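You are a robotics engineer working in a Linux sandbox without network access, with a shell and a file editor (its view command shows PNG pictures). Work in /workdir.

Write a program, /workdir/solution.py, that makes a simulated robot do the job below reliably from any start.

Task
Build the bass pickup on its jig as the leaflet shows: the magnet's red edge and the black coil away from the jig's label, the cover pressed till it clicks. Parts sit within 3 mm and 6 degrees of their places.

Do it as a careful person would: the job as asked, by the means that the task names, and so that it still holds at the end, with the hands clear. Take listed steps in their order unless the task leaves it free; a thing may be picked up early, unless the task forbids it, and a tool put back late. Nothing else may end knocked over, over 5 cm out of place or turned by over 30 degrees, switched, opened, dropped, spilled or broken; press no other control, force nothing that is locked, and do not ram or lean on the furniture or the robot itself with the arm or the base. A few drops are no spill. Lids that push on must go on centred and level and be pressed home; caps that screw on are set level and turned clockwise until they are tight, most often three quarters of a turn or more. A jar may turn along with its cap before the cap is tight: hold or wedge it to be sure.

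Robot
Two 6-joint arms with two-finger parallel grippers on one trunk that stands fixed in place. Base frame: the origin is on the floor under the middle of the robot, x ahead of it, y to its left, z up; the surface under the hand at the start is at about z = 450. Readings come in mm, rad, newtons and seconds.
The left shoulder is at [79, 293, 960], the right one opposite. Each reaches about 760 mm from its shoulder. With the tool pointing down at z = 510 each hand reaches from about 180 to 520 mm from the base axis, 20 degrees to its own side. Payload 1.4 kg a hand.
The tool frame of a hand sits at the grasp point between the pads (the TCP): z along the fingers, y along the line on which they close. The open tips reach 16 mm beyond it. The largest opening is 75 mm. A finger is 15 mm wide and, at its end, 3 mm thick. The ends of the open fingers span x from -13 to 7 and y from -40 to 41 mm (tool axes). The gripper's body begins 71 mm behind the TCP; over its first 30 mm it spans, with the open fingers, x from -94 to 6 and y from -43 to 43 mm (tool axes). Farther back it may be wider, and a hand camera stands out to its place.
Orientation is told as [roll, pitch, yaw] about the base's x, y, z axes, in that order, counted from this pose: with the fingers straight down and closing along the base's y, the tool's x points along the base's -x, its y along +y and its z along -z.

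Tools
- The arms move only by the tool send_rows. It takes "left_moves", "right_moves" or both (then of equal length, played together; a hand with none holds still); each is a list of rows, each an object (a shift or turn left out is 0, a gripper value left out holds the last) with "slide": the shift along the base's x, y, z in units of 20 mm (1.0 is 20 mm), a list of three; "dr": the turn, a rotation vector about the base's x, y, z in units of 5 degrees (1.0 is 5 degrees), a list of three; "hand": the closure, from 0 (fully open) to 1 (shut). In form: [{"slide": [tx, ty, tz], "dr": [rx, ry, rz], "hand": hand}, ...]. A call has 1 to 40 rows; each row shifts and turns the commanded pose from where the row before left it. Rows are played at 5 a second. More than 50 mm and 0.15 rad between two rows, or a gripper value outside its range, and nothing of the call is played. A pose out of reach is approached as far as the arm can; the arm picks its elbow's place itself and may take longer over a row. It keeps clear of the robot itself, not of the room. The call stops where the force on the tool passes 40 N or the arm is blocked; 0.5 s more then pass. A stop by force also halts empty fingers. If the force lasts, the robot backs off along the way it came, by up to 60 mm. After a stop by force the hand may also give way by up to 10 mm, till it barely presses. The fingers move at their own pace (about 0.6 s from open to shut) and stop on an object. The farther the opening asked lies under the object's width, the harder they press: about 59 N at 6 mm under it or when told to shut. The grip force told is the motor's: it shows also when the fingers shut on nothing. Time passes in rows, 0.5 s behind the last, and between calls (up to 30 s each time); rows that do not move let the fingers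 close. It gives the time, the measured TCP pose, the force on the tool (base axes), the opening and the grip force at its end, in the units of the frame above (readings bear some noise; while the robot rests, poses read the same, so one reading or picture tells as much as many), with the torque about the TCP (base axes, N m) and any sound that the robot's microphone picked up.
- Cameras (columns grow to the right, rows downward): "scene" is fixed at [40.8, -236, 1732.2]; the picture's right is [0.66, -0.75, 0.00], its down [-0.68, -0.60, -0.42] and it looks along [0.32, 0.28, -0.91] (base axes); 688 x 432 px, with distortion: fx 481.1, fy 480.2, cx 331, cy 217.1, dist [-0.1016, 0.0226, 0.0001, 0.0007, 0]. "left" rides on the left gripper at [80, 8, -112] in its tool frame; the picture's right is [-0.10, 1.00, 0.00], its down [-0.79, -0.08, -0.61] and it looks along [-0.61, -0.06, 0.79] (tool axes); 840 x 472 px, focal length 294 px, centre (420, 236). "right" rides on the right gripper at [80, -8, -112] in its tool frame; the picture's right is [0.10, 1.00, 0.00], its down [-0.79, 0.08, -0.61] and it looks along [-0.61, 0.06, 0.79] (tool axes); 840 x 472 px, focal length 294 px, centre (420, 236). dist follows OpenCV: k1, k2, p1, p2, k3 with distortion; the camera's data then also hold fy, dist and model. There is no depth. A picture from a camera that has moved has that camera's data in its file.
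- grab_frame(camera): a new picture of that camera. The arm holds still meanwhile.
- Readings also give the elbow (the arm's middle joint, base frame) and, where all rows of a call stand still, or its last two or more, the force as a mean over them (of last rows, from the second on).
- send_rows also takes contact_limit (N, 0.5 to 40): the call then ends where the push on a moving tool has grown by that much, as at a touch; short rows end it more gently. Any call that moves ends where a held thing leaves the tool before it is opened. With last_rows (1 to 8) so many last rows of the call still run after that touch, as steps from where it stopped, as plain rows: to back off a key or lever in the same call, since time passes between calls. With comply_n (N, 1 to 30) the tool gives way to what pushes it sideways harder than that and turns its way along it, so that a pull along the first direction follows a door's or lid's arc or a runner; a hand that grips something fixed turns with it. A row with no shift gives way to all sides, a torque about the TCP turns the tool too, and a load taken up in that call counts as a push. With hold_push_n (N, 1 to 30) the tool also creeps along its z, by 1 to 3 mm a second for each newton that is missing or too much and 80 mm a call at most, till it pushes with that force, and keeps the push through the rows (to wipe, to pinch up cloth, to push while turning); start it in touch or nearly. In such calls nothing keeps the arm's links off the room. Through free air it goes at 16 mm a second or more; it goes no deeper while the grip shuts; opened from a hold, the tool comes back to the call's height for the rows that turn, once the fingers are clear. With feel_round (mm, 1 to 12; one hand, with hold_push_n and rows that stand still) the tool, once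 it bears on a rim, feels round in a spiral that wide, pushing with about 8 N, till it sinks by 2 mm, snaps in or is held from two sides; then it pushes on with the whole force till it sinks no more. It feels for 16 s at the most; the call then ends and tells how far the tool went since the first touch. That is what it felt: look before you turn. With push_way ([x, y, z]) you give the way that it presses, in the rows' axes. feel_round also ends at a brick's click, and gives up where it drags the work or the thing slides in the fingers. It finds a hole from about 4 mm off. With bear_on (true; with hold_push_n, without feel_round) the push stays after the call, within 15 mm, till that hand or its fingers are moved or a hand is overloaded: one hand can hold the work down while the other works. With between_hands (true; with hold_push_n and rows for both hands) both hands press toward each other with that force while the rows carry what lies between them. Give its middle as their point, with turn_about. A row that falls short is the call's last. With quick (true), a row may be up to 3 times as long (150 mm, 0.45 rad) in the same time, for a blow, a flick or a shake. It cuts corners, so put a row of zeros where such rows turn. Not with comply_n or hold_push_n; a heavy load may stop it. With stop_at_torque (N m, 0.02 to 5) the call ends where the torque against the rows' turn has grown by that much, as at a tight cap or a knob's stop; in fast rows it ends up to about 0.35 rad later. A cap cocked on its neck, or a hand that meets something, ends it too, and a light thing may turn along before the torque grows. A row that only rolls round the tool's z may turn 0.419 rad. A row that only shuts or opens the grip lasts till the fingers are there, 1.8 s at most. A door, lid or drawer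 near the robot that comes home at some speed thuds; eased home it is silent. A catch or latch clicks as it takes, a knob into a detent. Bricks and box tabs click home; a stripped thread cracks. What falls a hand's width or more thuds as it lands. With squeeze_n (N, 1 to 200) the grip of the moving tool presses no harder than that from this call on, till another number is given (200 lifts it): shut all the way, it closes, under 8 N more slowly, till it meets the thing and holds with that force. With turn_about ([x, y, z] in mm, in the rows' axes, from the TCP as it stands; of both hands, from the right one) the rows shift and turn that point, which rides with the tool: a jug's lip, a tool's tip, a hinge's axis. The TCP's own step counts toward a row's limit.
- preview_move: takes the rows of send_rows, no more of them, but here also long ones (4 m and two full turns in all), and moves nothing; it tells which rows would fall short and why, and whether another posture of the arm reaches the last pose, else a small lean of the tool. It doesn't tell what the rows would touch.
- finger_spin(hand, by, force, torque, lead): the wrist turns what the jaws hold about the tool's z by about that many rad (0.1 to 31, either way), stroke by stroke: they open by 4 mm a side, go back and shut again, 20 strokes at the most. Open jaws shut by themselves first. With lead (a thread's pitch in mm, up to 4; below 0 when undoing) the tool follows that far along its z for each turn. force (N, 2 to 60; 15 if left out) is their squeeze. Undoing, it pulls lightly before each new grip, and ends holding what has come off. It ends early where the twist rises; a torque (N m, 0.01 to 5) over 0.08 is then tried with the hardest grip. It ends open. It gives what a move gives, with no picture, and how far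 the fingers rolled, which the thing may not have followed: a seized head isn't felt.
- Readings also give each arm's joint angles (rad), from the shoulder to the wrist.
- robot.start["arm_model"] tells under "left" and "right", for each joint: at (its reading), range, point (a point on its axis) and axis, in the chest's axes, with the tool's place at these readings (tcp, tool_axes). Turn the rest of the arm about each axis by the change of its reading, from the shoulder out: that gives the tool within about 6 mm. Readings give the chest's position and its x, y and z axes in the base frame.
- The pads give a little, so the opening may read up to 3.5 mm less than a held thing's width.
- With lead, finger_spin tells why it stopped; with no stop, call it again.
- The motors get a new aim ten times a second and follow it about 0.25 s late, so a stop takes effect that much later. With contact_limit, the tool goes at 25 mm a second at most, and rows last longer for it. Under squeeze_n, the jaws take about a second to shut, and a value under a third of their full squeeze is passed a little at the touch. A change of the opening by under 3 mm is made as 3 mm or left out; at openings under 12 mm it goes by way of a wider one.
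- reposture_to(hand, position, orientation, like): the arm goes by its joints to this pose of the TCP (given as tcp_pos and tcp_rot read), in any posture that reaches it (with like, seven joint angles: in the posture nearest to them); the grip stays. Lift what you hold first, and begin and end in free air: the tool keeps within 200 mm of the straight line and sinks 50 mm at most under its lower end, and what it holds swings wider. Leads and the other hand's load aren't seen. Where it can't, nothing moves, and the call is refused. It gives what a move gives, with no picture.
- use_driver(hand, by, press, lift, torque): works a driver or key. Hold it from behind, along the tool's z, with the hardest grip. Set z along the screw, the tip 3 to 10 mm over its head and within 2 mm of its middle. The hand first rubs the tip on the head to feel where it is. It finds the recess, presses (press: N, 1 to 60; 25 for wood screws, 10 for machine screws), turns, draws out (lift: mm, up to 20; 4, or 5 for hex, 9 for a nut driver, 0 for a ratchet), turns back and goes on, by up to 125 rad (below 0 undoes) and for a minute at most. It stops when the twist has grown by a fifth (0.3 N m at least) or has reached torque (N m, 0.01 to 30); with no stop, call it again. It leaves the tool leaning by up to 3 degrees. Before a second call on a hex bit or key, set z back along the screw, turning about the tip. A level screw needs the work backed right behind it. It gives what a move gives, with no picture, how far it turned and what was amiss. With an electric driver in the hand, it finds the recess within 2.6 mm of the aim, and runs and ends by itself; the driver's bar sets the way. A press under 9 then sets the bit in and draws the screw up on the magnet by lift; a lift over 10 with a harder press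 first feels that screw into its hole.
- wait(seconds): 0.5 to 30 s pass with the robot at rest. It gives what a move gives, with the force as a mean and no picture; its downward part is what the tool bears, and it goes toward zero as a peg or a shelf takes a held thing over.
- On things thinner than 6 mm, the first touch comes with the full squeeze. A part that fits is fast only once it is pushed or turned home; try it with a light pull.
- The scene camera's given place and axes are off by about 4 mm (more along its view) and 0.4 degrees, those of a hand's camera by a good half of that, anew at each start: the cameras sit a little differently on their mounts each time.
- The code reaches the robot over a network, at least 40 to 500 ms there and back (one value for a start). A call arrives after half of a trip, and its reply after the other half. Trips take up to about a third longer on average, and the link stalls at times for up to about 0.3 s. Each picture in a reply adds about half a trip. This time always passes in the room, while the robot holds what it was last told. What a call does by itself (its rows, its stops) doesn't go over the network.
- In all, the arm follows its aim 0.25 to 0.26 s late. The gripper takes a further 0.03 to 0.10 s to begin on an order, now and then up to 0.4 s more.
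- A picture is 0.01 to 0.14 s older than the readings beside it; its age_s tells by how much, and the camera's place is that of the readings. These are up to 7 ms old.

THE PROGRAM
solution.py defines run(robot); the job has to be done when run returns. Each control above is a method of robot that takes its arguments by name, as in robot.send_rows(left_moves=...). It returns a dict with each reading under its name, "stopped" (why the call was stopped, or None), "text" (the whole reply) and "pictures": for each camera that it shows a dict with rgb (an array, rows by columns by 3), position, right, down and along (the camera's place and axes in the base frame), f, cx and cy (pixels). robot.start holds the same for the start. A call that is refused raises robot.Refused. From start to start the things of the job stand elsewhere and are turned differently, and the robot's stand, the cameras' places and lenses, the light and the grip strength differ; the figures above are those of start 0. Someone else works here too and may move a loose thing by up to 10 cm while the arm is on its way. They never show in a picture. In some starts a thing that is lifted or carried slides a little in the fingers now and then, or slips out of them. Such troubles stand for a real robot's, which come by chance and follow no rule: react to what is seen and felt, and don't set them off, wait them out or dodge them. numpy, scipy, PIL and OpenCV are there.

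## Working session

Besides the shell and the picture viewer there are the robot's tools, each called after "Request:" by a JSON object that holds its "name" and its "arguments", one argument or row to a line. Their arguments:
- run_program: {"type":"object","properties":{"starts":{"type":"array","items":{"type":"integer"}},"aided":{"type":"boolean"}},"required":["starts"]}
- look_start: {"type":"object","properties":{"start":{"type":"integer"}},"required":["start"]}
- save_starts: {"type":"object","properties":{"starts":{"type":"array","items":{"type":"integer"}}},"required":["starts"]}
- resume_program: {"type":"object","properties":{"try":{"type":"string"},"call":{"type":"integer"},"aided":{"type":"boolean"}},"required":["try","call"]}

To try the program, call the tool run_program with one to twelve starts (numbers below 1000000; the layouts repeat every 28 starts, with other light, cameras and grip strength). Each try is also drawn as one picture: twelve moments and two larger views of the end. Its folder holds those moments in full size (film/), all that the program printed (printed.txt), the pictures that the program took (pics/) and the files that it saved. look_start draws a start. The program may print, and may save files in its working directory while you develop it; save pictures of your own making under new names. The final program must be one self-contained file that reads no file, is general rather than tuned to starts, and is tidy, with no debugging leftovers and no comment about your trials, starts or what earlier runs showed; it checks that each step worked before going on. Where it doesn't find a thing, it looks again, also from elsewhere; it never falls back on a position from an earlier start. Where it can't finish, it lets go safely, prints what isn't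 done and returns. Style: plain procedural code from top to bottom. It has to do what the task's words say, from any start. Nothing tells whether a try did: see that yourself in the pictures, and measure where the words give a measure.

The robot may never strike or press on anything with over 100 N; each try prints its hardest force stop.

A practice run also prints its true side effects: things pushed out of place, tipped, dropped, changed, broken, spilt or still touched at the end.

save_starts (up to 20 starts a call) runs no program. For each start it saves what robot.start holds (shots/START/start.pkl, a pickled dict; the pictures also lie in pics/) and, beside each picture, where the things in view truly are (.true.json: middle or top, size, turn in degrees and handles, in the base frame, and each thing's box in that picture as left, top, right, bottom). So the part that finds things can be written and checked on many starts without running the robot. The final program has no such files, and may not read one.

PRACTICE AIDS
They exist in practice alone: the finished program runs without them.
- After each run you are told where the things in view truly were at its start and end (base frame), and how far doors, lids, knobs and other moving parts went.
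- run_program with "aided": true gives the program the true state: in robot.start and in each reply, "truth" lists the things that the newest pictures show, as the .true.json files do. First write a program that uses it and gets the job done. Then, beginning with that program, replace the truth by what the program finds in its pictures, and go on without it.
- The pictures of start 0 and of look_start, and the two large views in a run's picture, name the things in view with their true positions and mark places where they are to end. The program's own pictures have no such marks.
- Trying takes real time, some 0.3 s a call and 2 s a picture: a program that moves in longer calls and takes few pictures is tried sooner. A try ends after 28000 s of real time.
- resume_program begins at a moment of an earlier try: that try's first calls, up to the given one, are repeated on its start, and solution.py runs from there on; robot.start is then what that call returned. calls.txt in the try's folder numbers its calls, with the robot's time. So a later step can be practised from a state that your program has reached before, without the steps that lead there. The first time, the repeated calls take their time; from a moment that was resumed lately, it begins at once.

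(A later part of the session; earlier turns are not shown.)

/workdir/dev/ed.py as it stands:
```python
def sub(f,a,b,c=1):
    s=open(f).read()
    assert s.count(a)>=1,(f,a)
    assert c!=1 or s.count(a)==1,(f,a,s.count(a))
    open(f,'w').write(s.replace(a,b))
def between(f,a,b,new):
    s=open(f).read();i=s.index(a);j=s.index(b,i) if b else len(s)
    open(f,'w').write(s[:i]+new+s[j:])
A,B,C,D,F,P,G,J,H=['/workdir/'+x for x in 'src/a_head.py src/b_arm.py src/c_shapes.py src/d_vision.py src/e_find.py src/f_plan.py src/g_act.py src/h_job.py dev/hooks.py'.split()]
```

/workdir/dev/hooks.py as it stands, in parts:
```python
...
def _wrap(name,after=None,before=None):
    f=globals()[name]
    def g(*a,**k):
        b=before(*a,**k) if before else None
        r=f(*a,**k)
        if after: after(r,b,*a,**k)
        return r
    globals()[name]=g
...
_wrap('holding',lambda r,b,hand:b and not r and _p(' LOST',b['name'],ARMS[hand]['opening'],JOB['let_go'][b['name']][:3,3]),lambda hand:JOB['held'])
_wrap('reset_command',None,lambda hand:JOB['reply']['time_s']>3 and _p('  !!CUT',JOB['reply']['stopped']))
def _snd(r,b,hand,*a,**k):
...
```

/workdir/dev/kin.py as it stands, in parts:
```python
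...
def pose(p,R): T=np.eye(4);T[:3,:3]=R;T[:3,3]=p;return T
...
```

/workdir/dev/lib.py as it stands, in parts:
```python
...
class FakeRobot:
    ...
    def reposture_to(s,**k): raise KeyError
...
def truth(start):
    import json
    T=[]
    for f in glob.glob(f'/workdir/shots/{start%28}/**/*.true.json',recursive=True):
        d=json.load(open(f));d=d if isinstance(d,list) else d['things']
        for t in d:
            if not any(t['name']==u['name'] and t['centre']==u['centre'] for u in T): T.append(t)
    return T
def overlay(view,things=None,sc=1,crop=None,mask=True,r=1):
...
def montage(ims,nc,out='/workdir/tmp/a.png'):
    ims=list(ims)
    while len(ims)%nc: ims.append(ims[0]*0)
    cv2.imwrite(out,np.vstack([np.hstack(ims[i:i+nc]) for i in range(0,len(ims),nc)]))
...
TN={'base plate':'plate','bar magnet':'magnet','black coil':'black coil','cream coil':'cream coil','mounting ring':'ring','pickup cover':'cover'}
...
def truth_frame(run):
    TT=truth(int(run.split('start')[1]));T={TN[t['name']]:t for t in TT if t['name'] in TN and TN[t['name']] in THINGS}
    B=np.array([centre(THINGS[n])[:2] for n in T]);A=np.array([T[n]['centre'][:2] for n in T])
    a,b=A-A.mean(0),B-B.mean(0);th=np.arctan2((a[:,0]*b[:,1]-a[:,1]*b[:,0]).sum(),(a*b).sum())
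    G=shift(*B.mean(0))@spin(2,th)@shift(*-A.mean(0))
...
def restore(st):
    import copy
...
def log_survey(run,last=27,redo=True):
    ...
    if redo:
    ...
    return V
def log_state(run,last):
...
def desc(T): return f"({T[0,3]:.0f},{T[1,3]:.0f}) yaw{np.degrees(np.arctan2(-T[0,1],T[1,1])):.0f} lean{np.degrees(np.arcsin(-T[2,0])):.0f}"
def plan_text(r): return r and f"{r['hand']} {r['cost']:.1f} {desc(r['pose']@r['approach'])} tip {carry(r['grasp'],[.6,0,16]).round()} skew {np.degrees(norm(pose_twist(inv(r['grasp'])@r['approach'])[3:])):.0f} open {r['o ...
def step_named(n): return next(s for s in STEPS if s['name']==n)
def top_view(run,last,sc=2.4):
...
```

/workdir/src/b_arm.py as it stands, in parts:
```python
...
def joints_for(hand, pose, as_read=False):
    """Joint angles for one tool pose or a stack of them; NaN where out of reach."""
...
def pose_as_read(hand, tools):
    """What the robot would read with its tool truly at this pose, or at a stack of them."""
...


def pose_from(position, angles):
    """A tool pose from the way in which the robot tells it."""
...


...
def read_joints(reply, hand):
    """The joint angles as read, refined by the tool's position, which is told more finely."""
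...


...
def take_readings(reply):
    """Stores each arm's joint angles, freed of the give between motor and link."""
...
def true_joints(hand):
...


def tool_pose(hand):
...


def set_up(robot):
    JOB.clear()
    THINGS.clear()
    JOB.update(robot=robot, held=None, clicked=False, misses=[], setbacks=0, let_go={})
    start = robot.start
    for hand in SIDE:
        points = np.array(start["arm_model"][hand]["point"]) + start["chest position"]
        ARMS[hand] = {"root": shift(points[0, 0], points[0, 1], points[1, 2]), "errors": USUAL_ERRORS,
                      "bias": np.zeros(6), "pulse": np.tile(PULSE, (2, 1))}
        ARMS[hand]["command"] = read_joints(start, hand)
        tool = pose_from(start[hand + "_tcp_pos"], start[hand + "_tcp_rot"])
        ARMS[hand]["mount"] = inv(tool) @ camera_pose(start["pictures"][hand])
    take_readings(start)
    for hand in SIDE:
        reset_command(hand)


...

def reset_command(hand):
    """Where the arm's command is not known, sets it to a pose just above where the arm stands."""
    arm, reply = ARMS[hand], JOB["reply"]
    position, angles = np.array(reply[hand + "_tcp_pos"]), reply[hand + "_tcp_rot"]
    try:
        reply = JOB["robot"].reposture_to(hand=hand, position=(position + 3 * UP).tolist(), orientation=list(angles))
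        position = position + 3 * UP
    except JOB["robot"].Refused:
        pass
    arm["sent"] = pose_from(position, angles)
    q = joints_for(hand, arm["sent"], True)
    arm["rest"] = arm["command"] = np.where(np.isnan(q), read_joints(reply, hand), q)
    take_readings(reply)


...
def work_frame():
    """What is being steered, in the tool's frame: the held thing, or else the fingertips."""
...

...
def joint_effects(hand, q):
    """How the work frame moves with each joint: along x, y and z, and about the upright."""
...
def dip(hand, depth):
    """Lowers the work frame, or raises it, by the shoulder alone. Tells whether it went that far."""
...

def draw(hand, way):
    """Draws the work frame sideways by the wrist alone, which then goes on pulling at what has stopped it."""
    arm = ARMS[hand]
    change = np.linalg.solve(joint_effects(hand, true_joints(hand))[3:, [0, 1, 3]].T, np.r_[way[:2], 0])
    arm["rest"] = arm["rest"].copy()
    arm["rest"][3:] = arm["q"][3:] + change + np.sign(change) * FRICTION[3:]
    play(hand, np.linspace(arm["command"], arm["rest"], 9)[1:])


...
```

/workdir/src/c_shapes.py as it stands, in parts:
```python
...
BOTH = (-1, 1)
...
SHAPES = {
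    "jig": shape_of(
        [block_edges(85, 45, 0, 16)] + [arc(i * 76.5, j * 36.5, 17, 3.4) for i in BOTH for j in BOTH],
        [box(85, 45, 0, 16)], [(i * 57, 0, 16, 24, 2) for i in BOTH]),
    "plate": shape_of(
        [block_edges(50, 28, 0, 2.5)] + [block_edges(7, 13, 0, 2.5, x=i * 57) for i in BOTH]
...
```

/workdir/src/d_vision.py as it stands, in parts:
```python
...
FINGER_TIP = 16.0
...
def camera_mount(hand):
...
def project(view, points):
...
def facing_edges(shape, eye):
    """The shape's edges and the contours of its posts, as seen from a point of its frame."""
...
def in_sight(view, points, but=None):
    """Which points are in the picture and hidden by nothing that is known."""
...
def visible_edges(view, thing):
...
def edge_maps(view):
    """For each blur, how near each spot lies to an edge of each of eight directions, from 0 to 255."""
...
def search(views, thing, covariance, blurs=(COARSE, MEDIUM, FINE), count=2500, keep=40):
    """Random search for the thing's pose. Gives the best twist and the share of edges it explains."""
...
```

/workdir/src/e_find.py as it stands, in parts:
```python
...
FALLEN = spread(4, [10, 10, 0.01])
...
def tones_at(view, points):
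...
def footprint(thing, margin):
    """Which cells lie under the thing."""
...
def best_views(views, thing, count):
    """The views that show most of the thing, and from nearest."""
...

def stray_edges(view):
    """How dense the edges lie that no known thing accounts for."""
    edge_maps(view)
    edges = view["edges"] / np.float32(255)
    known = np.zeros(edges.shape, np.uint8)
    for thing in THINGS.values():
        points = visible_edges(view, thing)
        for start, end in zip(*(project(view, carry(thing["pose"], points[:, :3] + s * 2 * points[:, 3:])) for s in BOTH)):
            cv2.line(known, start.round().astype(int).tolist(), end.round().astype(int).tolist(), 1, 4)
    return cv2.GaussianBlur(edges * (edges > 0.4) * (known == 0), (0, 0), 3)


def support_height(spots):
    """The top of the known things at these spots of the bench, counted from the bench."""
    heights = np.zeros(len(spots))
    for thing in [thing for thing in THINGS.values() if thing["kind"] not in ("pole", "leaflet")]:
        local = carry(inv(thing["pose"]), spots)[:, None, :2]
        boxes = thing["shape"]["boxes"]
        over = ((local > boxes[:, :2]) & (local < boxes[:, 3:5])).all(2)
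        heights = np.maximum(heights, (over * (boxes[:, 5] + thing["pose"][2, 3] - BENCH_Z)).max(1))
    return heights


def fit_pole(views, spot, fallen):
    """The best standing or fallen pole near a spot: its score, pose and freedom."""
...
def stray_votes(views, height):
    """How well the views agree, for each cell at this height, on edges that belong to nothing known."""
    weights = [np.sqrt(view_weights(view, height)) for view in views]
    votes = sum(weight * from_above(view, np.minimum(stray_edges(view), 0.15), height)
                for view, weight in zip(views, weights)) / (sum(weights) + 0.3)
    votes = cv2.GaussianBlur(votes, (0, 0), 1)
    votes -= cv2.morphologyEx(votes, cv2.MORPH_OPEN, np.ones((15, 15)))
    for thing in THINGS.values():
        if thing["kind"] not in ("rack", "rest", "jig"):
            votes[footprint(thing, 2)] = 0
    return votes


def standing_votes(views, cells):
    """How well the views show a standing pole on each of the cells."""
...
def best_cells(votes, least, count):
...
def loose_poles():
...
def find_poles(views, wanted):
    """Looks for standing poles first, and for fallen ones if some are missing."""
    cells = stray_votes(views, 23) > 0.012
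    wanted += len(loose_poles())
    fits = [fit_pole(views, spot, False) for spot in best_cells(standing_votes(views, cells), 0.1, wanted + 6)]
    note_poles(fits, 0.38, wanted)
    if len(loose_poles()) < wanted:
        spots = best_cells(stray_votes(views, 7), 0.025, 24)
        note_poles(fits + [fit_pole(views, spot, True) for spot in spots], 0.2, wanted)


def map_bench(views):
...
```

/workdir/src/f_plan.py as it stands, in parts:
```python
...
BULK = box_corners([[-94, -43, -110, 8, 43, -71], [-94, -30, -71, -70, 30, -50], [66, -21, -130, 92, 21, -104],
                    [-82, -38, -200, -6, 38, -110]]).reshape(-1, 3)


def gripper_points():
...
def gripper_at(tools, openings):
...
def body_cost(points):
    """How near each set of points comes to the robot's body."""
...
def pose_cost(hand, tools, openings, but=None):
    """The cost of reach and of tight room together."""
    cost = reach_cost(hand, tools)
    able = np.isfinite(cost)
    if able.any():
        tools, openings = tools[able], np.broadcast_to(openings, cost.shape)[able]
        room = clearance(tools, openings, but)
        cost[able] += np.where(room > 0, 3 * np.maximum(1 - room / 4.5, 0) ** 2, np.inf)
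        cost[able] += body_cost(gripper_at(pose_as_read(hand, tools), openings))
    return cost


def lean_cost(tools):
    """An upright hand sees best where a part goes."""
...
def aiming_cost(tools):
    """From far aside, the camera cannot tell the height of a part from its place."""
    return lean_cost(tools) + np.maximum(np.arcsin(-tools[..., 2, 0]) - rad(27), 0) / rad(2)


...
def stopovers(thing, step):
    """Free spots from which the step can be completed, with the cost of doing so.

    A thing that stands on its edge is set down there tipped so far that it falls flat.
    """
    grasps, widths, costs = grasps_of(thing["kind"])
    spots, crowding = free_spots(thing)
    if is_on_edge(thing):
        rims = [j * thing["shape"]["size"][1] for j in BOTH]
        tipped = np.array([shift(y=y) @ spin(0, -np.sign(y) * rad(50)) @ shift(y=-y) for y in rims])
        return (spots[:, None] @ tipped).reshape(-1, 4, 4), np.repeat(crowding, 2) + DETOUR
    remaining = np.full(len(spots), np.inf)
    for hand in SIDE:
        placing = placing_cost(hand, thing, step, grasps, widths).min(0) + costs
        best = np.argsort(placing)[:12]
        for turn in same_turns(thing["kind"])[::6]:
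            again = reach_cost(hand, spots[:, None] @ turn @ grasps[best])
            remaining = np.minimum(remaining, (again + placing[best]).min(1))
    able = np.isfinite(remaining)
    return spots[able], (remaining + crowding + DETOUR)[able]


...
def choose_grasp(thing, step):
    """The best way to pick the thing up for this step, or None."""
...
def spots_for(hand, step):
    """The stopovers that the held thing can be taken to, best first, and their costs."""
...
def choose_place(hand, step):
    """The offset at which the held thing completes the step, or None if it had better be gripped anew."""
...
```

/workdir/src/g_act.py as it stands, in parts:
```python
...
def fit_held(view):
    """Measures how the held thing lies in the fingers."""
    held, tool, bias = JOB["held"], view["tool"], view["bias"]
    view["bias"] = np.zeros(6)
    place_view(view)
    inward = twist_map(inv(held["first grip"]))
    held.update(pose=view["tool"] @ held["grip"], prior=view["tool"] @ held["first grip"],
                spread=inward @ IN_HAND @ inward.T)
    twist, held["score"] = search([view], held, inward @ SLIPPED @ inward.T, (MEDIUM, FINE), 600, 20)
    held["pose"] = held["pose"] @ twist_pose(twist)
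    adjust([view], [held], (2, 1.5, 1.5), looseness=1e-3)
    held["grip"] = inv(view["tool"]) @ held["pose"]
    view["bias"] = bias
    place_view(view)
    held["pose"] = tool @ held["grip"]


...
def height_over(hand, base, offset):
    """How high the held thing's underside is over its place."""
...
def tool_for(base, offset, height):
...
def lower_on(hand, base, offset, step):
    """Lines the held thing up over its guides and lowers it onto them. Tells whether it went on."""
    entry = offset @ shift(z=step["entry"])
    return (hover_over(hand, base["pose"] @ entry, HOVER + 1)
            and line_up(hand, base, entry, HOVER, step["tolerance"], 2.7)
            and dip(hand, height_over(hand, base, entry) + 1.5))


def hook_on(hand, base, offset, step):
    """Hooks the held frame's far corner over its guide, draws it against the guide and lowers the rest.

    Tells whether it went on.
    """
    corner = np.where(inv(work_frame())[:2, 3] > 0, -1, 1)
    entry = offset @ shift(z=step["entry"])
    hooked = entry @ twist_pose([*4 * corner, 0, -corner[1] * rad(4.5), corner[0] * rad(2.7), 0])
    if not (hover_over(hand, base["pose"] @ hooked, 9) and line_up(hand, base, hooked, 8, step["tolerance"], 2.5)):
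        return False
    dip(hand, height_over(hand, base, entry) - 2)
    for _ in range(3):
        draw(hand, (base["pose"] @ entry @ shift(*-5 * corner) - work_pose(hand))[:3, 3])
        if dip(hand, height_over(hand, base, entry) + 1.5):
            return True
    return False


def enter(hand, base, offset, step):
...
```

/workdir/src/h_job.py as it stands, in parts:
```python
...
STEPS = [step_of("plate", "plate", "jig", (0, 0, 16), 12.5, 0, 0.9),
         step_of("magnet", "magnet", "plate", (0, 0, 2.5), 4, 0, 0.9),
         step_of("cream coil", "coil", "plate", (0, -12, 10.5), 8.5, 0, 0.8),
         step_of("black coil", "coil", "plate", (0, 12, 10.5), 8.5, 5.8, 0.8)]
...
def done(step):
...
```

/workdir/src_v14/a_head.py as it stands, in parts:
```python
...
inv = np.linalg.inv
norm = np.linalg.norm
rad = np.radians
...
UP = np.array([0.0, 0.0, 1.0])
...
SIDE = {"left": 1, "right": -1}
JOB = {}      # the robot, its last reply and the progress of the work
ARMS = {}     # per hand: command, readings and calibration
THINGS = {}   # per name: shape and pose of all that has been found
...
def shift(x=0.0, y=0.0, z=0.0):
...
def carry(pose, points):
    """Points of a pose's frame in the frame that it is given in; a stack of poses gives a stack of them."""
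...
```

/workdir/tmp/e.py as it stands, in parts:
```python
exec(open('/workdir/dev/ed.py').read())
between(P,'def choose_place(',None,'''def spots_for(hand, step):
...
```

```bash
cd /workdir && cat > tmp/e1.py <<'E'
exec(open('/workdir/dev/ed.py').read())
# both commands after a cut
sub(B,'''def reset_command(hand):
    """Where the arm's command is not known, sets it to a pose just above where the arm stands."""
    arm, reply = ARMS[hand], JOB["reply"]
    position, angles = np.array(reply[hand + "_tcp_pos"]), reply[hand + "_tcp_rot"]
    try:
        reply = JOB["robot"].reposture_to(hand=hand, position=(position + 3 * UP).tolist(), orientation=list(angles))
        position = position + 3 * UP
    except JOB["robot"].Refused:
        pass
    arm["sent"] = pose_from(position, angles)
    q = joints_for(hand, arm["sent"], True)
    arm["rest"] = arm["command"] = np.where(np.isnan(q), read_joints(reply, hand), q)
    take_readings(reply)
''','''def reset_commands():
    """Sets each arm's command, which is unknown at the start and after a stop, to a pose just above the arm's."""
    robot = JOB["robot"]
    for hand, arm in ARMS.items():
        reply = JOB["reply"]
        position, angles = np.array(reply[hand + "_tcp_pos"]), reply[hand + "_tcp_rot"]
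        try:
            reply = robot.reposture_to(hand=hand, position=(position + 3 * UP).tolist(), orientation=list(angles))
            position = position + 3 * UP
        except robot.Refused:
            pass
        arm["sent"] = pose_from(position, angles)
        q = joints_for(hand, arm["sent"], True)
        arm["rest"] = arm["command"] = np.where(np.isnan(q), read_joints(reply, hand), q)
        take_readings(reply)
''')
sub(B,'''    for hand in SIDE:
        reset_command(hand)
''','''    reset_commands()
''')
sub(B,"            reset_command(hand)\n","            reset_commands()\n")
sub(H,"_wrap('reset_command',None,lambda hand:","_wrap('reset_commands',None,lambda:")
# ring
sub(B,'''def draw(hand, way):
    """Draws the work frame sideways by the wrist alone, which then goes on pulling at what has stopped it."""
    arm = ARMS[hand]
    change = np.linalg.solve(joint_effects(hand, true_joints(hand))[3:, [0, 1, 3]].T, np.r_[way[:2], 0])
''','''def wrist_move(hand, q, way):
    """The turns of the wrist's joints that take the work frame sideways, and how far it rises by them."""
    effects = joint_effects(hand, q)[3:]
    change = np.linalg.solve(effects[:, [0, 1, 3]].T, np.r_[way[:2], 0])
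    return change, change @ effects[:, 2]


def draw(hand, way):
    """Draws the work frame sideways by the wrist alone, which then goes on pulling at what has stopped it."""
    arm = ARMS[hand]
    change = wrist_move(hand, true_joints(hand), way)[0]
''')
sub(G,'''    corner = np.where(inv(work_frame())[:2, 3] > 0, -1, 1)
    entry = offset @ shift(z=step["entry"])
''','''    entry = offset @ shift(z=step["entry"])
    q, axes = joints_for(hand, tool_for(base, entry, 0)), (base["pose"] @ entry)[:2, :2]
    gripped = inv(work_frame())[:2, 3] / JOB["held"]["shape"]["size"][:2]
    corners = [np.array([i, j]) for i in BOTH for j in BOTH if gripped @ [i, j] < 0]
    corner = min(corners, key=lambda corner: abs(wrist_move(hand, q, axes @ corner * -9)[1] - 1))
''')
sub(G,'''        if dip(hand, height_over(hand, base, entry) + 1.5):
            return True
    return False
''','''        if dip(hand, height_over(hand, base, entry) + 1.5):
            return True
        dip(hand, -0.8)
    return False
''')
# level view
sub(G,'''    """Measures how the held thing lies in the fingers."""
    held, tool, bias = JOB["held"], view["tool"], view["bias"]
''','''    """Measures how the held thing lies in the fingers, unless the camera is level with it."""
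    held, tool, bias = JOB["held"], view["tool"], view["bias"]
    eye = carry(inv(held["first grip"]), camera_mount(view["hand"])[:3, 3])
    if held["kind"] != "pole" and eye[2] - held["shape"]["size"][2] < 0.2 * norm(eye):
        held.update(pose=tool @ held["grip"], score=0.0)
        return
''')
sub(P,'''    return lean_cost(tools) + np.maximum(np.arcsin(-tools[..., 2, 0]) - rad(27), 0) / rad(2)
''','''    beyond = np.maximum(np.arcsin(-tools[..., 2, 0]) - rad(27), 0)
    return lean_cost(tools) + np.where(beyond < rad(20), beyond / rad(2), np.inf)
''')
sub(P,'''        cost[able] += body_cost(gripper_at(pose_as_read(hand, tools), openings))
''','''        cost[able] += body_cost(gripper_at(pose_as_read(hand, tools), openings)) + body_cost(carry(tools, SIGHT))
''')
sub(P,'''                    [-82, -38, -200, -6, 38, -110]]).reshape(-1, 3)
''','''                    [-82, -38, -200, -6, 38, -110]]).reshape(-1, 3)
SIGHT = np.linspace([80, 0, -112], [0, 0, FINGER_TIP], 12)   # from the camera to the fingertips
''')
sub(F,'''            votes[footprint(thing, 2)] = 0
''','''            votes[footprint(thing, 10 if thing["kind"] == "leaflet" else 2)] = 0
''')
E
python tmp/e1.py && grep -n "PLAN\|SETDOWN\| to \|SURVEY" runs/030_start5/out.txt | cut -c1-200 | head -20;  grep -n "PLAN\|SETDOWN\| to \|SURVEY" runs/030_start8/out.txt | cut -c1-200 | tail -22
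```

```text
1:  126 SURVEY#27 True cover:0.75 ring:0.80 cream c:0.77 black c:0.77 magnet:0.84 plate:0.76^ pole 1:0.60 pole 2:0.59 pole 3:0.58 pole 4:0.57 pole 5:0.56 pole 6:0.53 pole 7:0.53 pole 8:0.49
2:  162 PLAN plate  left 1.45 (344,113) yaw-91 lean10 tip [10.  0.  5.] skew 0.00 open 66
8:  181  to ('jig', True, '(472,19) yaw-91 lean10')
25:  248 PLAN magnet  right 2.24 (320,-183) yaw96 lean15 tip [4. 0. 3.] skew 0.00 open 31
31:  268  to ('plate', True, '(472,-1) yaw89 lean15')
47:  324 PLAN cream coil  right 1.90 (392,-120) yaw-34 lean10 tip [10.  0.  3.] skew 0.00 open 41
54:  351  to ('plate', True, '(460,-4) yaw89 lean11')
71:  423 PLAN black coil  left 16.36 (653,-1) yaw-50 lean50 tip [20.  0. 11.] skew 30.00 open 54
77:  443  to ('plate', True, '(485,40) yaw-91 lean59')
97:  521 PLAN pole 1  right 2.00 (494,-96) yaw-90 lean-20 tip [ 0.  0. 15.] skew 0.00 open 28
103:  541  to ('black coil', True, '(486,29) yaw-76 lean-20')
144:  723  SETDOWN True 26 [ 520. -200.  740.] (520,-207) yaw-90 lean-20
145:  723 PLAN pole 1  right 1.65 (520,-205) yaw-90 lean-15 tip [ 0.  0. 14.] skew 0.00 open 28
151:  739  to ('black coil', True, '(485,31) yaw-76 lean-15')
203:  929  SETDOWN True 26 [ 520. -200.  740.] (520,-204) yaw-90 lean-15
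204:  929 PLAN pole 1  right 1.65 (520,-205) yaw-90 lean-15 tip [ 0.  0. 14.] skew 0.00 open 28
210:  945  to ('black coil', True, '(485,31) yaw-76 lean-15')
255: 1113  SETDOWN True 26 [ 520. -200.  740.] (520,-205) yaw-90 lean-15
256: 1113 PLAN pole 1  right 1.65 (520,-205) yaw-90 lean-15 tip [ 0.  0. 14.] skew 0.00 open 28
264: 1135  to ('black coil', True, '(485,32) yaw-76 lean-15')
75:  432  to ('black coil', True, '(392,40) yaw-135 lean-5')
87:  478 PLAN pole 2  right 1.15 (501,-101) yaw-75 lean-5 tip [ 0.  0. 14.] skew 0.00 open 28
94:  501  to ('black coil', True, '(395,21) yaw-60 lean-6')
104:  539 PLAN pole 3  left 0.94 (380,111) yaw-90 lean-5 tip [ 0.  0. 14.] skew 0.00 open 28
111:  561  to ('black coil', True, '(394,4) yaw60 lean-6')
121:  597 PLAN pole 4  left 1.27 (188,71) yaw0 lean-5 tip [ 0.  0. 14.] skew 0.00 open 28
124:  732 SURVEY#125 True cover:0.77 ring:0.78 rest:0.76 pole 1:0.47 pole 2:0.47 pole 3:0.45 pole 4:0.44 pole 5:0.40
126:  755 PLAN pole 1  left 2.87 (580,91) yaw-30 lean25 tip [ 0.  0. 14.] skew 0.00 open 22
133:  777  to ('black coil', True, '(390,-10) yaw-60 lean25')
144:  815 PLAN pole 2  right 1.45 (437,-11) yaw-0 lean5 tip [ 0.  0. 14.] skew 0.00 open 28
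151:  838  to ('cream coil', True, '(369,43) yaw-45 lean5')
163:  877 PLAN pole 3  left 1.02 (445,92) yaw30 lean-0 tip [ 0.  0. 14.] skew 0.00 open 28
169:  896  to ('cream coil', True, '(370,22) yaw-120 lean-1')
179:  929 PLAN pole 4  left 1.25 (480,3) yaw75 lean-10 tip [ 0.  0. 15.] skew 0.00 open 28
185:  954  to ('cream coil', True, '(368,1) yaw-120 lean-10')
197:  998 PLAN pole 5  left 1.25 (188,71) yaw-0 lean-5 tip [ 0.  0. 14.] skew 0.00 open 28
200: 1134 SURVEY#196 True rest:0.76 cover:0.80 ring:0.81 pole 1:0.46^
202: 1134 PLAN pole 1 FALLEN none
203: 1299 SURVEY#224 True rest:0.76 cover:0.78 ring:0.83 pole 1:0.46^
205: 1299 PLAN pole 1 FALLEN none
206: 1462 SURVEY#252 True rest:0.76 cover:0.75 ring:0.83 pole 1:0.43^
208: 1462 PLAN pole 1 FALLEN none
```

```bash
cd /workdir && sed -n 71,80p runs/030_start5/out.txt | cut -c1-200; cat > tmp/t2.py <<'E'
exec(open('/workdir/dev/lib.py').read())
import re
L=open('runs/030_start5/out.txt').read().split('\n')
k=int(re.search(r'look#(\d+)',L[75])[1])
log_state('030_start5',27);bare=JOB['bare']
restore(LOG[k]['state']);hand=LOG[k]['hand']
use=lambda h:0;set_fingers=lambda *a:0
st=step_named('black coil')
print(JOB['held']['name'],desc(tool_pose(hand)))
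print('place',choose_place(hand,st))
s,c=spots_for(hand,st);print(len(s),c[:6],[desc(x@inv(JOB['held']['grip'])) for x in s[:6]])
# layout 8
log_state('030_start8',125)
for p in loose_poles(): print(p['pose'][:3,3],plan_text(choose_grasp(p,next(s for s in STEPS if not done(s)))))
V=log_survey('030_start8',196)
for p in loose_poles(): print(p['pose'][:3,3],p['score'])
E
python tmp/t2.py
```

```text
  423 PLAN black coil  left 16.36 (653,-1) yaw-50 lean50 tip [20.  0. 11.] skew 30.00 open 54
  429   look#67 dtool [-1.4  0.6  0. ] score 0.75 moved [-0.1  0.1 -0.1  0.  -0.  -0.1]
  434   look#68 dtool [ 0.2 -0.4 -0. ] score 0.74 moved [-0.5 -0.2 -0.1 -0.   0.   0. ] | 0 miss 1.2 high 2.8 tilt 0.3
  437   look#69 dtool [ 0.1  0.  -0.1] score 0.80 moved [-0.1 -0.2 -0.  -0.   0.   0.2] | 0 miss 0.8 high 0.3 tilt 0.3
  443  pick True open 21.80 off [ 0.5  0.  -0.2  0.   0.3 -0. ]
  443   look#70 dtool [ 0.3 -0.1  0.5] held 0.86 [ 0.4 -0.   1.9  0.   8.8 -0. ]
  443  to ('plate', True, '(485,40) yaw-91 lean59')
  450   look#71 dtool [-0.1 -0.3  0.1] held 0.90 [ 0.4  0.   2.   0.   8.9 -0. ]
  454   look#72 dtool [-0.2 -0.1 -0.2] held 0.89 [ 0.4 -0.   0.8  0.2 -1.1  0. ] | 0 miss 2.8 high 4.8 tilt 9.4
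  457   look#73 dtool [ 0.9  1.1 -0.8] held 0.85 [ 0.4  0.   2.   0.   8.9 -0. ] | 1 miss 6.4 high -7.7 tilt 10.3
black coil (649,-1) yaw-50 lean49
place None
25 [7.83 8.   8.21 8.21 8.31 8.36] ['(329,248) yaw60 lean50', '(329,273) yaw60 lean50', '(354,248) yaw60 lean50', '(329,327) yaw-60 lean50', '(304,273) yaw60 lean50', '(304,302) yaw-60 lean50']
[585.65  87.4  739.93] left 2.7 (580,89) yaw-15 lean25 tip [ 0.  0. 14.] skew 0 open 28
[437.38 -11.36 739.96] right 1.4 (437,-11) yaw-0 lean5 tip [ 0.  0. 14.] skew 0 open 28
[444.96  91.67 739.83] left 1.1 (447,93) yaw30 lean-5 tip [ 0.  0. 14.] skew 0 open 28
[479.22  -0.31 739.91] right 1.2 (480,-4) yaw-75 lean-10 tip [ 0.  0. 15.] skew 0 open 28
[186.37  70.69 739.84] right 2.4 (194,71) yaw-0 lean-25 tip [ 0.  0. 14.] skew 0 open 28
rest:0.76 cover:0.80 ring:0.81 pole 1:0.35^
[569.95  12.42 747.89] 0.35499943329933126
```

```bash
cd /workdir && cat > tmp/t2.py <<'E'
exec(open('/workdir/dev/lib.py').read())
V=log_survey('030_start8',196)
p=loose_poles()[0]
ims=[]
for v in best_views(V,p,6):
    c=project(v,p['pose'][:3,3]);ims.append(overlay(v,[p],3,(int(c[0]),int(c[1]),130,100),r=.7));print(len(visible_edges(v,p)),len(facing_edges(p['shape'],carry(inv(p['pose']),v['pose'][:3,3]))))
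montage(ims,3)
print({n:t['pose'][:3,3] for n,t in THINGS.items() if t['kind']!='pole'})
print(JOB['misses'],fit_pole(V,np.array([186,71,740.]),False)[0])
E
python tmp/t2.py
```

```text
rest:0.76 cover:0.80 ring:0.81 pole 1:0.37^
51 51
49 51
38 51
42 51
52 52
38 51
{'jig': array([382.15,  12.94, 739.38]), 'rack': array([406.09, 178.48, 739.91]), 'leaflet': array([620.15,  12.94, 740.  ]), 'plate': array([381.6 ,  13.08, 755.66]), 'magnet': array([381.56,  12.99, 758.33]), 'cream coil': array([369.85,  13.58, 766.38]), 'black coil': array([393.18,  13.39, 766.27]), 'rest': array([251.34, 102.3 , 739.89]), 'cover': array([248.18, -71.21, 740.04]), 'ring': array([544.31,  -3.52, 739.69])}
[array([186.42,  70.96, 752.47]), array([186.38,  70.65, 752.34])] 0.2728758169934641
```

View /workdir/tmp/a.png

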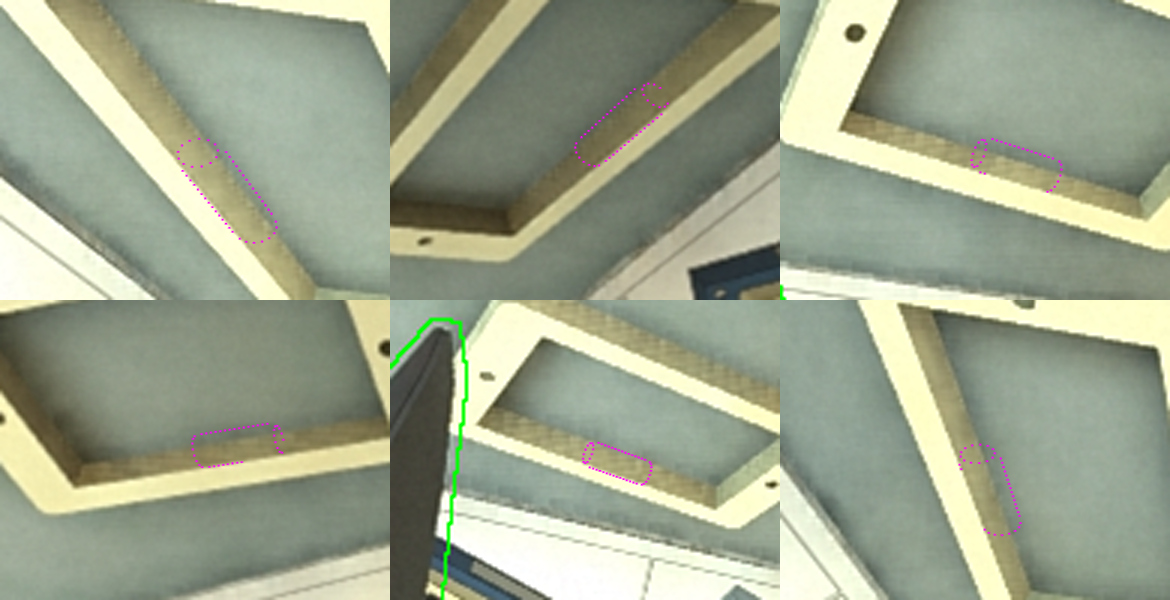

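```bash
cd /workdir && cat > tmp/e2.py <<'E'
exec(open('/workdir/dev/ed.py').read())
between(F,'def stray_edges(view):','def support_height','''def known_edges(view):
    """Which pixels lie on the edges of known things."""
    known = np.zeros(view["free"].shape, np.uint8)
    for thing in THINGS.values():
        edges = visible_edges(view, thing)
        ends = [project(view, carry(thing["pose"], edges[:, :3] + s * 2 * edges[:, 3:])) for s in BOTH]
        cv2.polylines(known, list(np.stack(ends, 1).round().astype(np.int32)), False, 1, 4)
    return known > 0


def stray_edges(view):
    """How dense the edges lie that no known thing accounts for."""
    edge_maps(view)
    edges = view["edges"] / np.float32(255)
    return cv2.GaussianBlur(edges * (edges > 0.4) * ~known_edges(view), (0, 0), 3)


''')
sub(F,'''        spots = best_cells(stray_votes(views, 7), 0.025, 24)
''','''        spots = best_cells(stray_votes(views, 7), 0.025, 24)
        for view in views:
            view["maps"] = edge_maps({"rgb": view["rgb"], "free": view["free"] & ~known_edges(view)})
''')
E
python tmp/e2.py; grep -l "FALLEN" runs/*/out.txt | while read f; do echo $f; grep "SURVEY.*pole [0-9]*:[0-9.]*^" $f | cut -c1-230 | head -3; done
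```

```text
runs/027_start1/out.txt
  152 SURVEY#27 True cover:0.74 ring:0.72 cream c:0.68 black c:0.74 magnet:0.82 plate:0.60 rest:0.70 pole 1:0.53 pole 2:0.51 pole 3:0.51 pole 4:0.49 pole 5:0.47 pole 6:0.42 pole 7:0.41^ pole 8:0.36
  460 SURVEY#70 True rest:0.70 cover:0.76 ring:0.73 cream c:0.70 black c:0.71 magnet:0.78 pole 1:0.55 pole 2:0.51 pole 3:0.49 pole 4:0.46 pole 5:0.45 pole 6:0.44 pole 7:0.42^ pole 8:0.38
runs/027_start16/out.txt
  134 SURVEY#27 True cover:0.69 ring:0.76 cream c:0.63 black c:0.67 plate:0.77^ pole 1:0.54 pole 2:0.51 pole 3:0.51 pole 4:0.46 pole 5:0.45 pole 6:0.44 pole 7:0.42^ pole 8:0.33
  351 SURVEY#66 True cover:0.70 ring:0.81 cream c:0.65 magnet:0.81 rest:0.78 pole 1:0.50 pole 2:0.49 pole 3:0.46 pole 4:0.46 pole 5:0.45 pole 6:0.40 pole 7:0.39 pole 8:0.48^
  711 SURVEY#118 True rest:0.78 magnet:0.54 cover:0.73 ring:0.79 cream c:0.66 black c:0.73 pole 1:0.48 pole 2:0.47 pole 3:0.47 pole 4:0.46 pole 5:0.45 pole 6:0.43 pole 7:0.47^ pole 8:0.36
runs/027_start19/out.txt
  144 SURVEY#27 True cover:0.66 ring:0.75 cream c:0.60 black c:0.71 magnet:0.76 plate:0.79^ pole 1:0.57 pole 2:0.54 pole 3:0.49 pole 4:0.46 pole 5:0.46 pole 6:0.44 pole 7:0.41 pole 8:0.28^
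 1069 SURVEY#180 True cover:0.72 ring:0.83 rest:0.78 pole 1:0.31^
 1253 SURVEY#210 True rest:0.78 cover:0.68 ring:0.82 pole 1:0.31^
runs/030_start15/out.txt
  144 SURVEY#27 True cover:0.75 ring:0.71 cream c:0.71 black c:0.72 magnet:0.77 plate:0.78^ rest:0.73 pole 1:0.59 pole 2:0.52 pole 3:0.49 pole 4:0.49 pole 5:0.48 pole 6:0.46 pole 7:0.40 pole 8:0.45^
runs/030_start16/out.txt
  133 SURVEY#27 True cover:0.70 ring:0.75 cream c:0.64 black c:0.70 magnet:0.80 plate:0.76^ pole 1:0.58 pole 2:0.51 pole 3:0.47 pole 4:0.45 pole 5:0.45 pole 6:0.41 pole 7:0.42^ pole 8:0.40^
  415 SURVEY#75 True cover:0.70 ring:0.82 cream c:0.67 rest:0.79 magnet:0.80 pole 1:0.52 pole 2:0.51 pole 3:0.49 pole 4:0.49 pole 5:0.46 pole 6:0.44 pole 7:0.43 pole 8:0.45^
  727 SURVEY#129 True rest:0.79 cover:0.73 ring:0.82 black c:0.72 pole 1:0.52 pole 2:0.47 pole 3:0.47 pole 4:0.46 pole 5:0.46 pole 6:0.44 pole 7:0.40 pole 8:0.43^
runs/030_start8/out.txt
  136 SURVEY#27 True cover:0.75 ring:0.69 cream c:0.65 black c:0.72 magnet:0.89 plate:0.78^ pole 1:0.52 pole 2:0.51 pole 3:0.50 pole 4:0.49 pole 5:0.47 pole 6:0.46 pole 7:0.40 pole 8:0.48^
 1134 SURVEY#196 True rest:0.76 cover:0.80 ring:0.81 pole 1:0.46^
 1299 SURVEY#224 True rest:0.76 cover:0.78 ring:0.83 pole 1:0.46^
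```

```bash
cd /workdir && cat > tmp/t3.py <<'E'
exec(open('/workdir/dev/lib.py').read())
cv2.setNumThreads(1)
_np=note_poles
def note_poles(fits,least,wanted):
    n=len(loose_poles());_np(fits,least,wanted)
    if least<.3:
        old=loose_poles()[:n]
        print('   ',[(round(float(s),2),p[:3,3].round().astype(int).tolist(),'F' if f is FALLEN else 'S') for s,p,f in sorted(fits,key=lambda f:-f[0]) if all(norm(carry(p,[0,0,12.5])-carry(o['pose'],[0,0,12.5]))>9 for o in old)][:5])
for a in sys.argv[1:]:
    r,k=a.split(':');print(a);log_survey(r,int(k))
E
(python tmp/t3.py 027_start1:27 027_start16:27 027_start16:66 030_start15:27 030_start8:27 > tmp/o1 2>&1 & python tmp/t3.py 027_start19:27 027_start19:180 030_start16:27 030_start16:129 030_start8:196 > tmp/o2 2>&1; wait); cut -c1-250 tmp/o1 tmp/o2
```

```text
027_start1:27
    [(0.37, [528, 122, 746], 'F'), (0.36, [325, 37, 740], 'S'), (0.32, [506, 388, 748], 'F'), (0.26, [358, 322, 740], 'S'), (0.24, [347, 342, 740], 'F')]
cover:0.74 ring:0.74 cream c:0.69 black c:0.75 magnet:0.82 plate:0.60 rest:0.71 pole 1:0.52 pole 2:0.51 pole 3:0.51 pole 4:0.49 pole 5:0.46 pole 6:0.42 pole 7:0.37^ pole 8:0.36
027_start16:27
    [(0.35, [361, 120, 745], 'F'), (0.34, [498, 411, 747], 'F'), (0.33, [323, 213, 740], 'S'), (0.27, [371, 420, 739], 'F'), (0.24, [434, 408, 745], 'F')]
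cover:0.70 ring:0.76 cream c:0.64 black c:0.66 plate:0.78^ pole 1:0.54 pole 2:0.51 pole 3:0.51 pole 4:0.46 pole 5:0.45 pole 6:0.44 pole 7:0.35^ pole 8:0.34^
027_start16:66
    [(0.36, [337, 120, 746], 'F'), (0.36, [484, 340, 740], 'S'), (0.3, [437, 422, 741], 'F'), (0.3, [340, 351, 746], 'F'), (0.26, [499, 404, 747], 'F')]
cover:0.69 ring:0.82 cream c:0.66 magnet:0.80 rest:0.78 pole 1:0.50 pole 2:0.49 pole 3:0.46 pole 4:0.46 pole 5:0.45 pole 6:0.40 pole 7:0.38 pole 8:0.36^
030_start15:27
    [(0.37, [294, 34, 740], 'S'), (0.32, [443, 380, 740], 'S'), (0.27, [380, 380, 740], 'S'), (0.26, [366, 383, 740], 'S'), (0.22, [150, -6, 746], 'F')]
cover:0.75 ring:0.71 cream c:0.72 black c:0.70 magnet:0.77 plate:0.77^ rest:0.72 pole 1:0.59 pole 2:0.52 pole 3:0.49 pole 4:0.49 pole 5:0.48 pole 6:0.46 pole 7:0.40 pole 8:0.37
030_start8:27
cover:0.75 ring:0.69 cream c:0.65 black c:0.72 magnet:0.88 plate:0.79^ pole 1:0.52 pole 2:0.51 pole 3:0.49 pole 4:0.49 pole 5:0.46 pole 6:0.46 pole 7:0.40 pole 8:0.38
027_start19:27
cover:0.67 ring:0.75 cream c:0.60 black c:0.71 magnet:0.76 plate:0.79^ pole 1:0.57 pole 2:0.55 pole 3:0.49 pole 4:0.46 pole 5:0.45 pole 6:0.42 pole 7:0.41 pole 8:0.40
027_start19:180
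cover:0.72 ring:0.83 rest:0.79 pole 1:0.40
030_start16:27
    [(0.38, [337, 117, 742], 'F'), (0.37, [484, 340, 740], 'S'), (0.34, [324, 213, 740], 'S'), (0.29, [424, 338, 740], 'S'), (0.27, [372, 419, 739], 'F')]
cover:0.71 ring:0.77 cream c:0.64 black c:0.71 magnet:0.80 plate:0.76^ pole 1:0.58 pole 2:0.51 pole 3:0.46 pole 4:0.46 pole 5:0.45 pole 6:0.41 pole 7:0.38^ pole 8:0.37
030_start16:129
    [(0.4, [338, 121, 746], 'F'), (0.36, [506, 426, 740], 'S'), (0.35, [484, 340, 740], 'S'), (0.35, [250, 410, 742], 'F'), (0.3, [332, 407, 740], 'S')]
rest:0.79 cover:0.72 ring:0.82 black c:0.73 pole 1:0.52 pole 2:0.49 pole 3:0.47 pole 4:0.46 pole 5:0.44 pole 6:0.44 pole 7:0.40 pole 8:0.40^
030_start8:196
    [(0.28, [446, 375, 740], 'S'), (0.27, [393, 371, 740], 'S'), (0.27, [187, 70, 740], 'S'), (0.25, [157, 268, 746], 'F'), (0.23, [166, 237, 751], 'F')]
rest:0.76 cover:0.80 ring:0.81 pole 1:0.28
```

```bash
cd /workdir && cat > tmp/t4.py <<'E'
exec(open('/workdir/dev/lib.py').read())
P=[]
for s in range(28):
    T=truth(s)
    if s==0: print({t['name'] for t in T})
    p=np.array([t['centre'] for t in T if 'pole' in t['name']])
    print(s,len(p),p.min(0).round(),p.max(0).round(), [ (t['name'],np.round(t['centre'][:2]).tolist()) for t in T if t['name'] not in TN and 'pole' not in t['name']])
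print([np.round(t['centre']).tolist() for t in truth(16) if 'pole' in t['name']])
cv2.imwrite('tmp/a.png',top_view('030_start16',129))
E
python tmp/t4.py
```

```text
{'pointer knob', 'pole piece', 'pickup cover', 'bar magnet', 'base plate', 'mounting ring', 'black coil', 'cream coil'}
0 8 [ 282. -139.  752.] [568. 206. 752.] [('pointer knob', [362.0, 327.0]), ('pointer knob', [428.0, 327.0])]
1 8 [ 239. -178.  745.] [585. 133. 752.] [('pointer knob', [362.0, 327.0]), ('pointer knob', [428.0, 327.0])]
2 8 [326. -35. 752.] [591. 343. 752.] [('pointer knob', [412.0, 426.0]), ('pointer knob', [478.0, 427.0])]
3 8 [235. -66. 752.] [606. 305. 752.] [('pointer knob', [362.0, 427.0]), ('pointer knob', [428.0, 427.0])]
4 8 [297. -32. 752.] [598. 346. 752.] [('pointer knob', [362.0, 427.0]), ('pointer knob', [428.0, 427.0])]
5 8 [ 392. -135.  752.] [633. 266. 752.] [('pilot lens', [323.0, 450.0]), ('fuse cap', [383.0, 450.0])]
6 8 [ 273. -170.  752.] [626. 258. 752.] [('pointer knob', [362.0, 327.0]), ('pointer knob', [428.0, 327.0])]
7 8 [ 278. -146.  752.] [617. 195. 752.] [('pointer knob', [412.0, 376.0]), ('pointer knob', [478.0, 377.0])]
8 7 [288. -98. 752.] [578. 275. 752.] [('pointer knob', [312.0, 377.0]), ('pointer knob', [378.0, 377.0]), ('pointer knob', [444.0, 376.0])]
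9 8 [ 293. -185.  752.] [632. 258. 752.] [('pointer knob', [412.0, 326.0]), ('pointer knob', [478.0, 327.0])]
10 8 [261. -65. 752.] [672. 321. 752.] [('pointer knob', [412.0, 426.0]), ('pointer knob', [478.0, 427.0])]
11 8 [323. 126. 752.] [646. 323. 752.] [('pointer knob', [412.0, 426.0]), ('pointer knob', [478.0, 427.0])]
12 8 [290.  15. 752.] [575. 320. 756.] [('pointer knob', [412.0, 427.0]), ('pointer knob', [478.0, 428.0])]
13 8 [ 294. -131.  752.] [673. 225. 752.] [('pointer knob', [412.0, 326.0]), ('pointer knob', [478.0, 327.0])]
14 8 [ 316. -140.  752.] [521. 379. 752.] [('pointer knob', [362.0, 427.0]), ('pointer knob', [428.0, 428.0])]
15 8 [293. -79. 752.] [502. 297. 752.] [('pointer knob', [312.0, 377.0]), ('pointer knob', [378.0, 377.0])]
16 8 [ 303. -256.  745.] [645. 234. 752.] [('pilot lens', [273.0, 400.0]), ('fuse cap', [333.0, 400.0])]
17 8 [250. -78. 752.] [602. 312. 752.] [('pointer knob', [362.0, 377.0]), ('pointer knob', [428.0, 377.0])]
18 8 [ 280. -233.  752.] [630.  48. 752.] [('pointer knob', [362.0, 277.0]), ('pointer knob', [428.0, 277.0])]
19 8 [ 293. -130.  752.] [572. 240. 752.] [('pointer knob', [312.0, 327.0]), ('pointer knob', [378.0, 327.0])]
20 8 [ 287. -176.  752.] [575. 171. 756.] [('pointer knob', [412.0, 276.0]), ('pilot lens', [323.0, 350.0])]
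21 8 [341. -91. 749.] [641. 275. 752.] [('pointer knob', [412.0, 326.0]), ('pointer knob', [478.0, 327.0])]
22 8 [ 298. -189.  752.] [656. 178. 752.] [('pointer knob', [412.0, 276.0]), ('pointer knob', [478.0, 277.0])]
23 8 [ 261. -136.  752.] [555. 247. 752.] [('pointer knob', [412.0, 377.0]), ('pointer knob', [478.0, 378.0])]
24 8 [325.  76. 752.] [678. 337. 752.] [('pointer knob', [462.0, 426.0]), ('pointer knob', [528.0, 427.0])]
25 8 [ 191. -158.  752.] [520. 257. 752.] [('pointer knob', [378.0, 377.0]), ('pointer knob', [312.0, 377.0])]
26 8 [ 371. -186.  752.] [643. 241. 752.] [('pointer knob', [412.0, 376.0]), ('pilot lens', [323.0, 450.0])]
27 8 [211. -10. 752.] [580. 282. 752.] [('pointer knob', [362.0, 377.0]), ('pointer knob', [428.0, 377.0])]
[[469.0, 56.0, 752.0], [370.0, 73.0, 752.0], [456.0, 234.0, 752.0], [645.0, 11.0, 752.0], [330.0, 201.0, 752.0], [494.0, -256.0, 752.0], [352.0, 106.0, 745.0], [303.0, 215.0, 752.0]]
```

View /workdir/tmp/a.png

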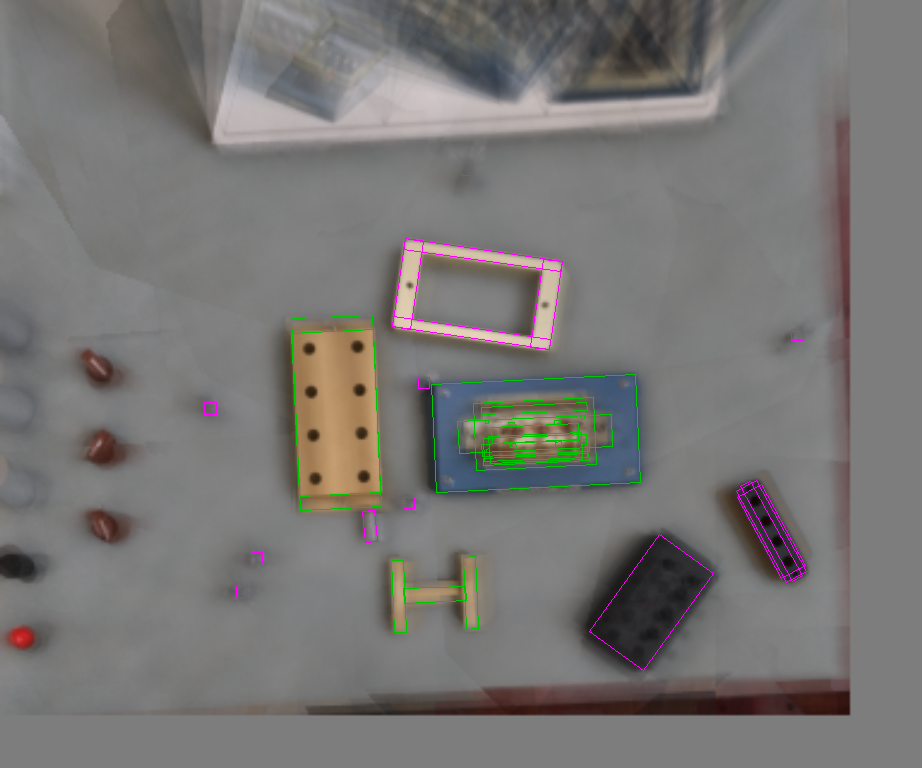

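```bash
cd /workdir && ls -d runs/*/ | while read d; do [ -f $d/log.pkl ] && [ -f $d/out.txt ] && grep -q "SURVEY#27 True" $d/out.txt && echo -n "$(basename $d) "; done; echo; df -h /workdir | tail -1
```

```text
014_start0 014_start21 021_start0 021_start4 021_start7 022_start0 022_start10 022_start13 022_start2 022_start21 022_start3 022_start4 022_start6 022_start9 027_start1 027_start11 027_start12 027_start14 027_start15 027_start16 027_start19 027_start5 027_start8 030_start11 030_start15 030_start16 030_start19 030_start20 030_start24 030_start25 030_start5 030_start8 
/dev/vda        252G  9.9G   72G  13% /
```

```bash
cd /workdir && cat > tmp/t5.py <<'E'
exec(open('/workdir/dev/lib.py').read())
cv2.setNumThreads(1)
def feats(views,pose):
    pole={'shape':SHAPES['pole'],'pose':pose};vs=best_views(views,pole,7)
    pts=carry(pose,[[0,0,z] for z in (3,7,12.5,18,22,25)])
    out=[]
    for v in vs:
        eye=v['pose'][:3,3]-pts[2];side=np.cross(eye,pose[:3,2]);side/=norm(side)
        P=np.array([pts+k*side for k in (-8,-2.5,0,2.5,8)]).reshape(-1,3)
        t=tones_at(v,P).reshape(5,6,3);t[~in_sight(v,P).reshape(5,6)]=np.nan
        out.append(t)
    return np.array(out)
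def find_poles(views,wanted):
    global R
    cells = stray_votes(views, 23) > 0.012
    spots=best_cells(standing_votes(views, cells), 0.1, wanted + 12)
    fits=[fit_pole(views,s,False) for s in spots]
    R=[(s,p,'S',feats(views,p)) for s,p,f in fits if s>.2]
    note_poles(fits,.38,wanted)
    spots = best_cells(stray_votes(views, 7), 0.025, 24)
    keep={n:THINGS.pop(n) for n in list(THINGS) if n.startswith('pole')}
    R=[(s,p,'S',feats(views,p)) for s,p,f in fits if s>.2]
    THINGS.update(keep)
    for view in views: view["maps"] = edge_maps({"rgb": view["rgb"], "free": view["free"] & ~known_edges(view)})
    R+=[(s,p,'F',feats(views,p)) for s,p,f in [fit_pole(views,s,True) for s in spots] if s>.15]
like_steel=lambda *a:True
for r in sys.argv[1:]:
    try:
        log_survey(r,27)
        G,TT=truth_frame(r)
        pickle.dump((R,[t['centre'] for t in TT if 'pole' in t['name']],{n:t['pose'] for n,t in THINGS.items()}),open(f'tmp/pf_{r}.pkl','wb'))
    except Exception as e: print(r,'ERR',repr(e))
E
(python tmp/t5.py 021_start0 021_start4 021_start7 022_start10 022_start13 022_start2 022_start21 022_start3 022_start6 022_start9 027_start1 027_start11 > tmp/o1 2>&1 & python tmp/t5.py 027_start12 027_start14 027_start15 027_start16 027_start19 027_start5 027_start8 030_start16 030_start20 030_start24 030_start25 014_start21 > tmp/o2 2>&1; wait); cut -c1-100 tmp/o1 tmp/o2
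```

```text
Still running in the background as job /tmp/bash_jobs.1000/e609f20a7e0d (pid 22107).
```

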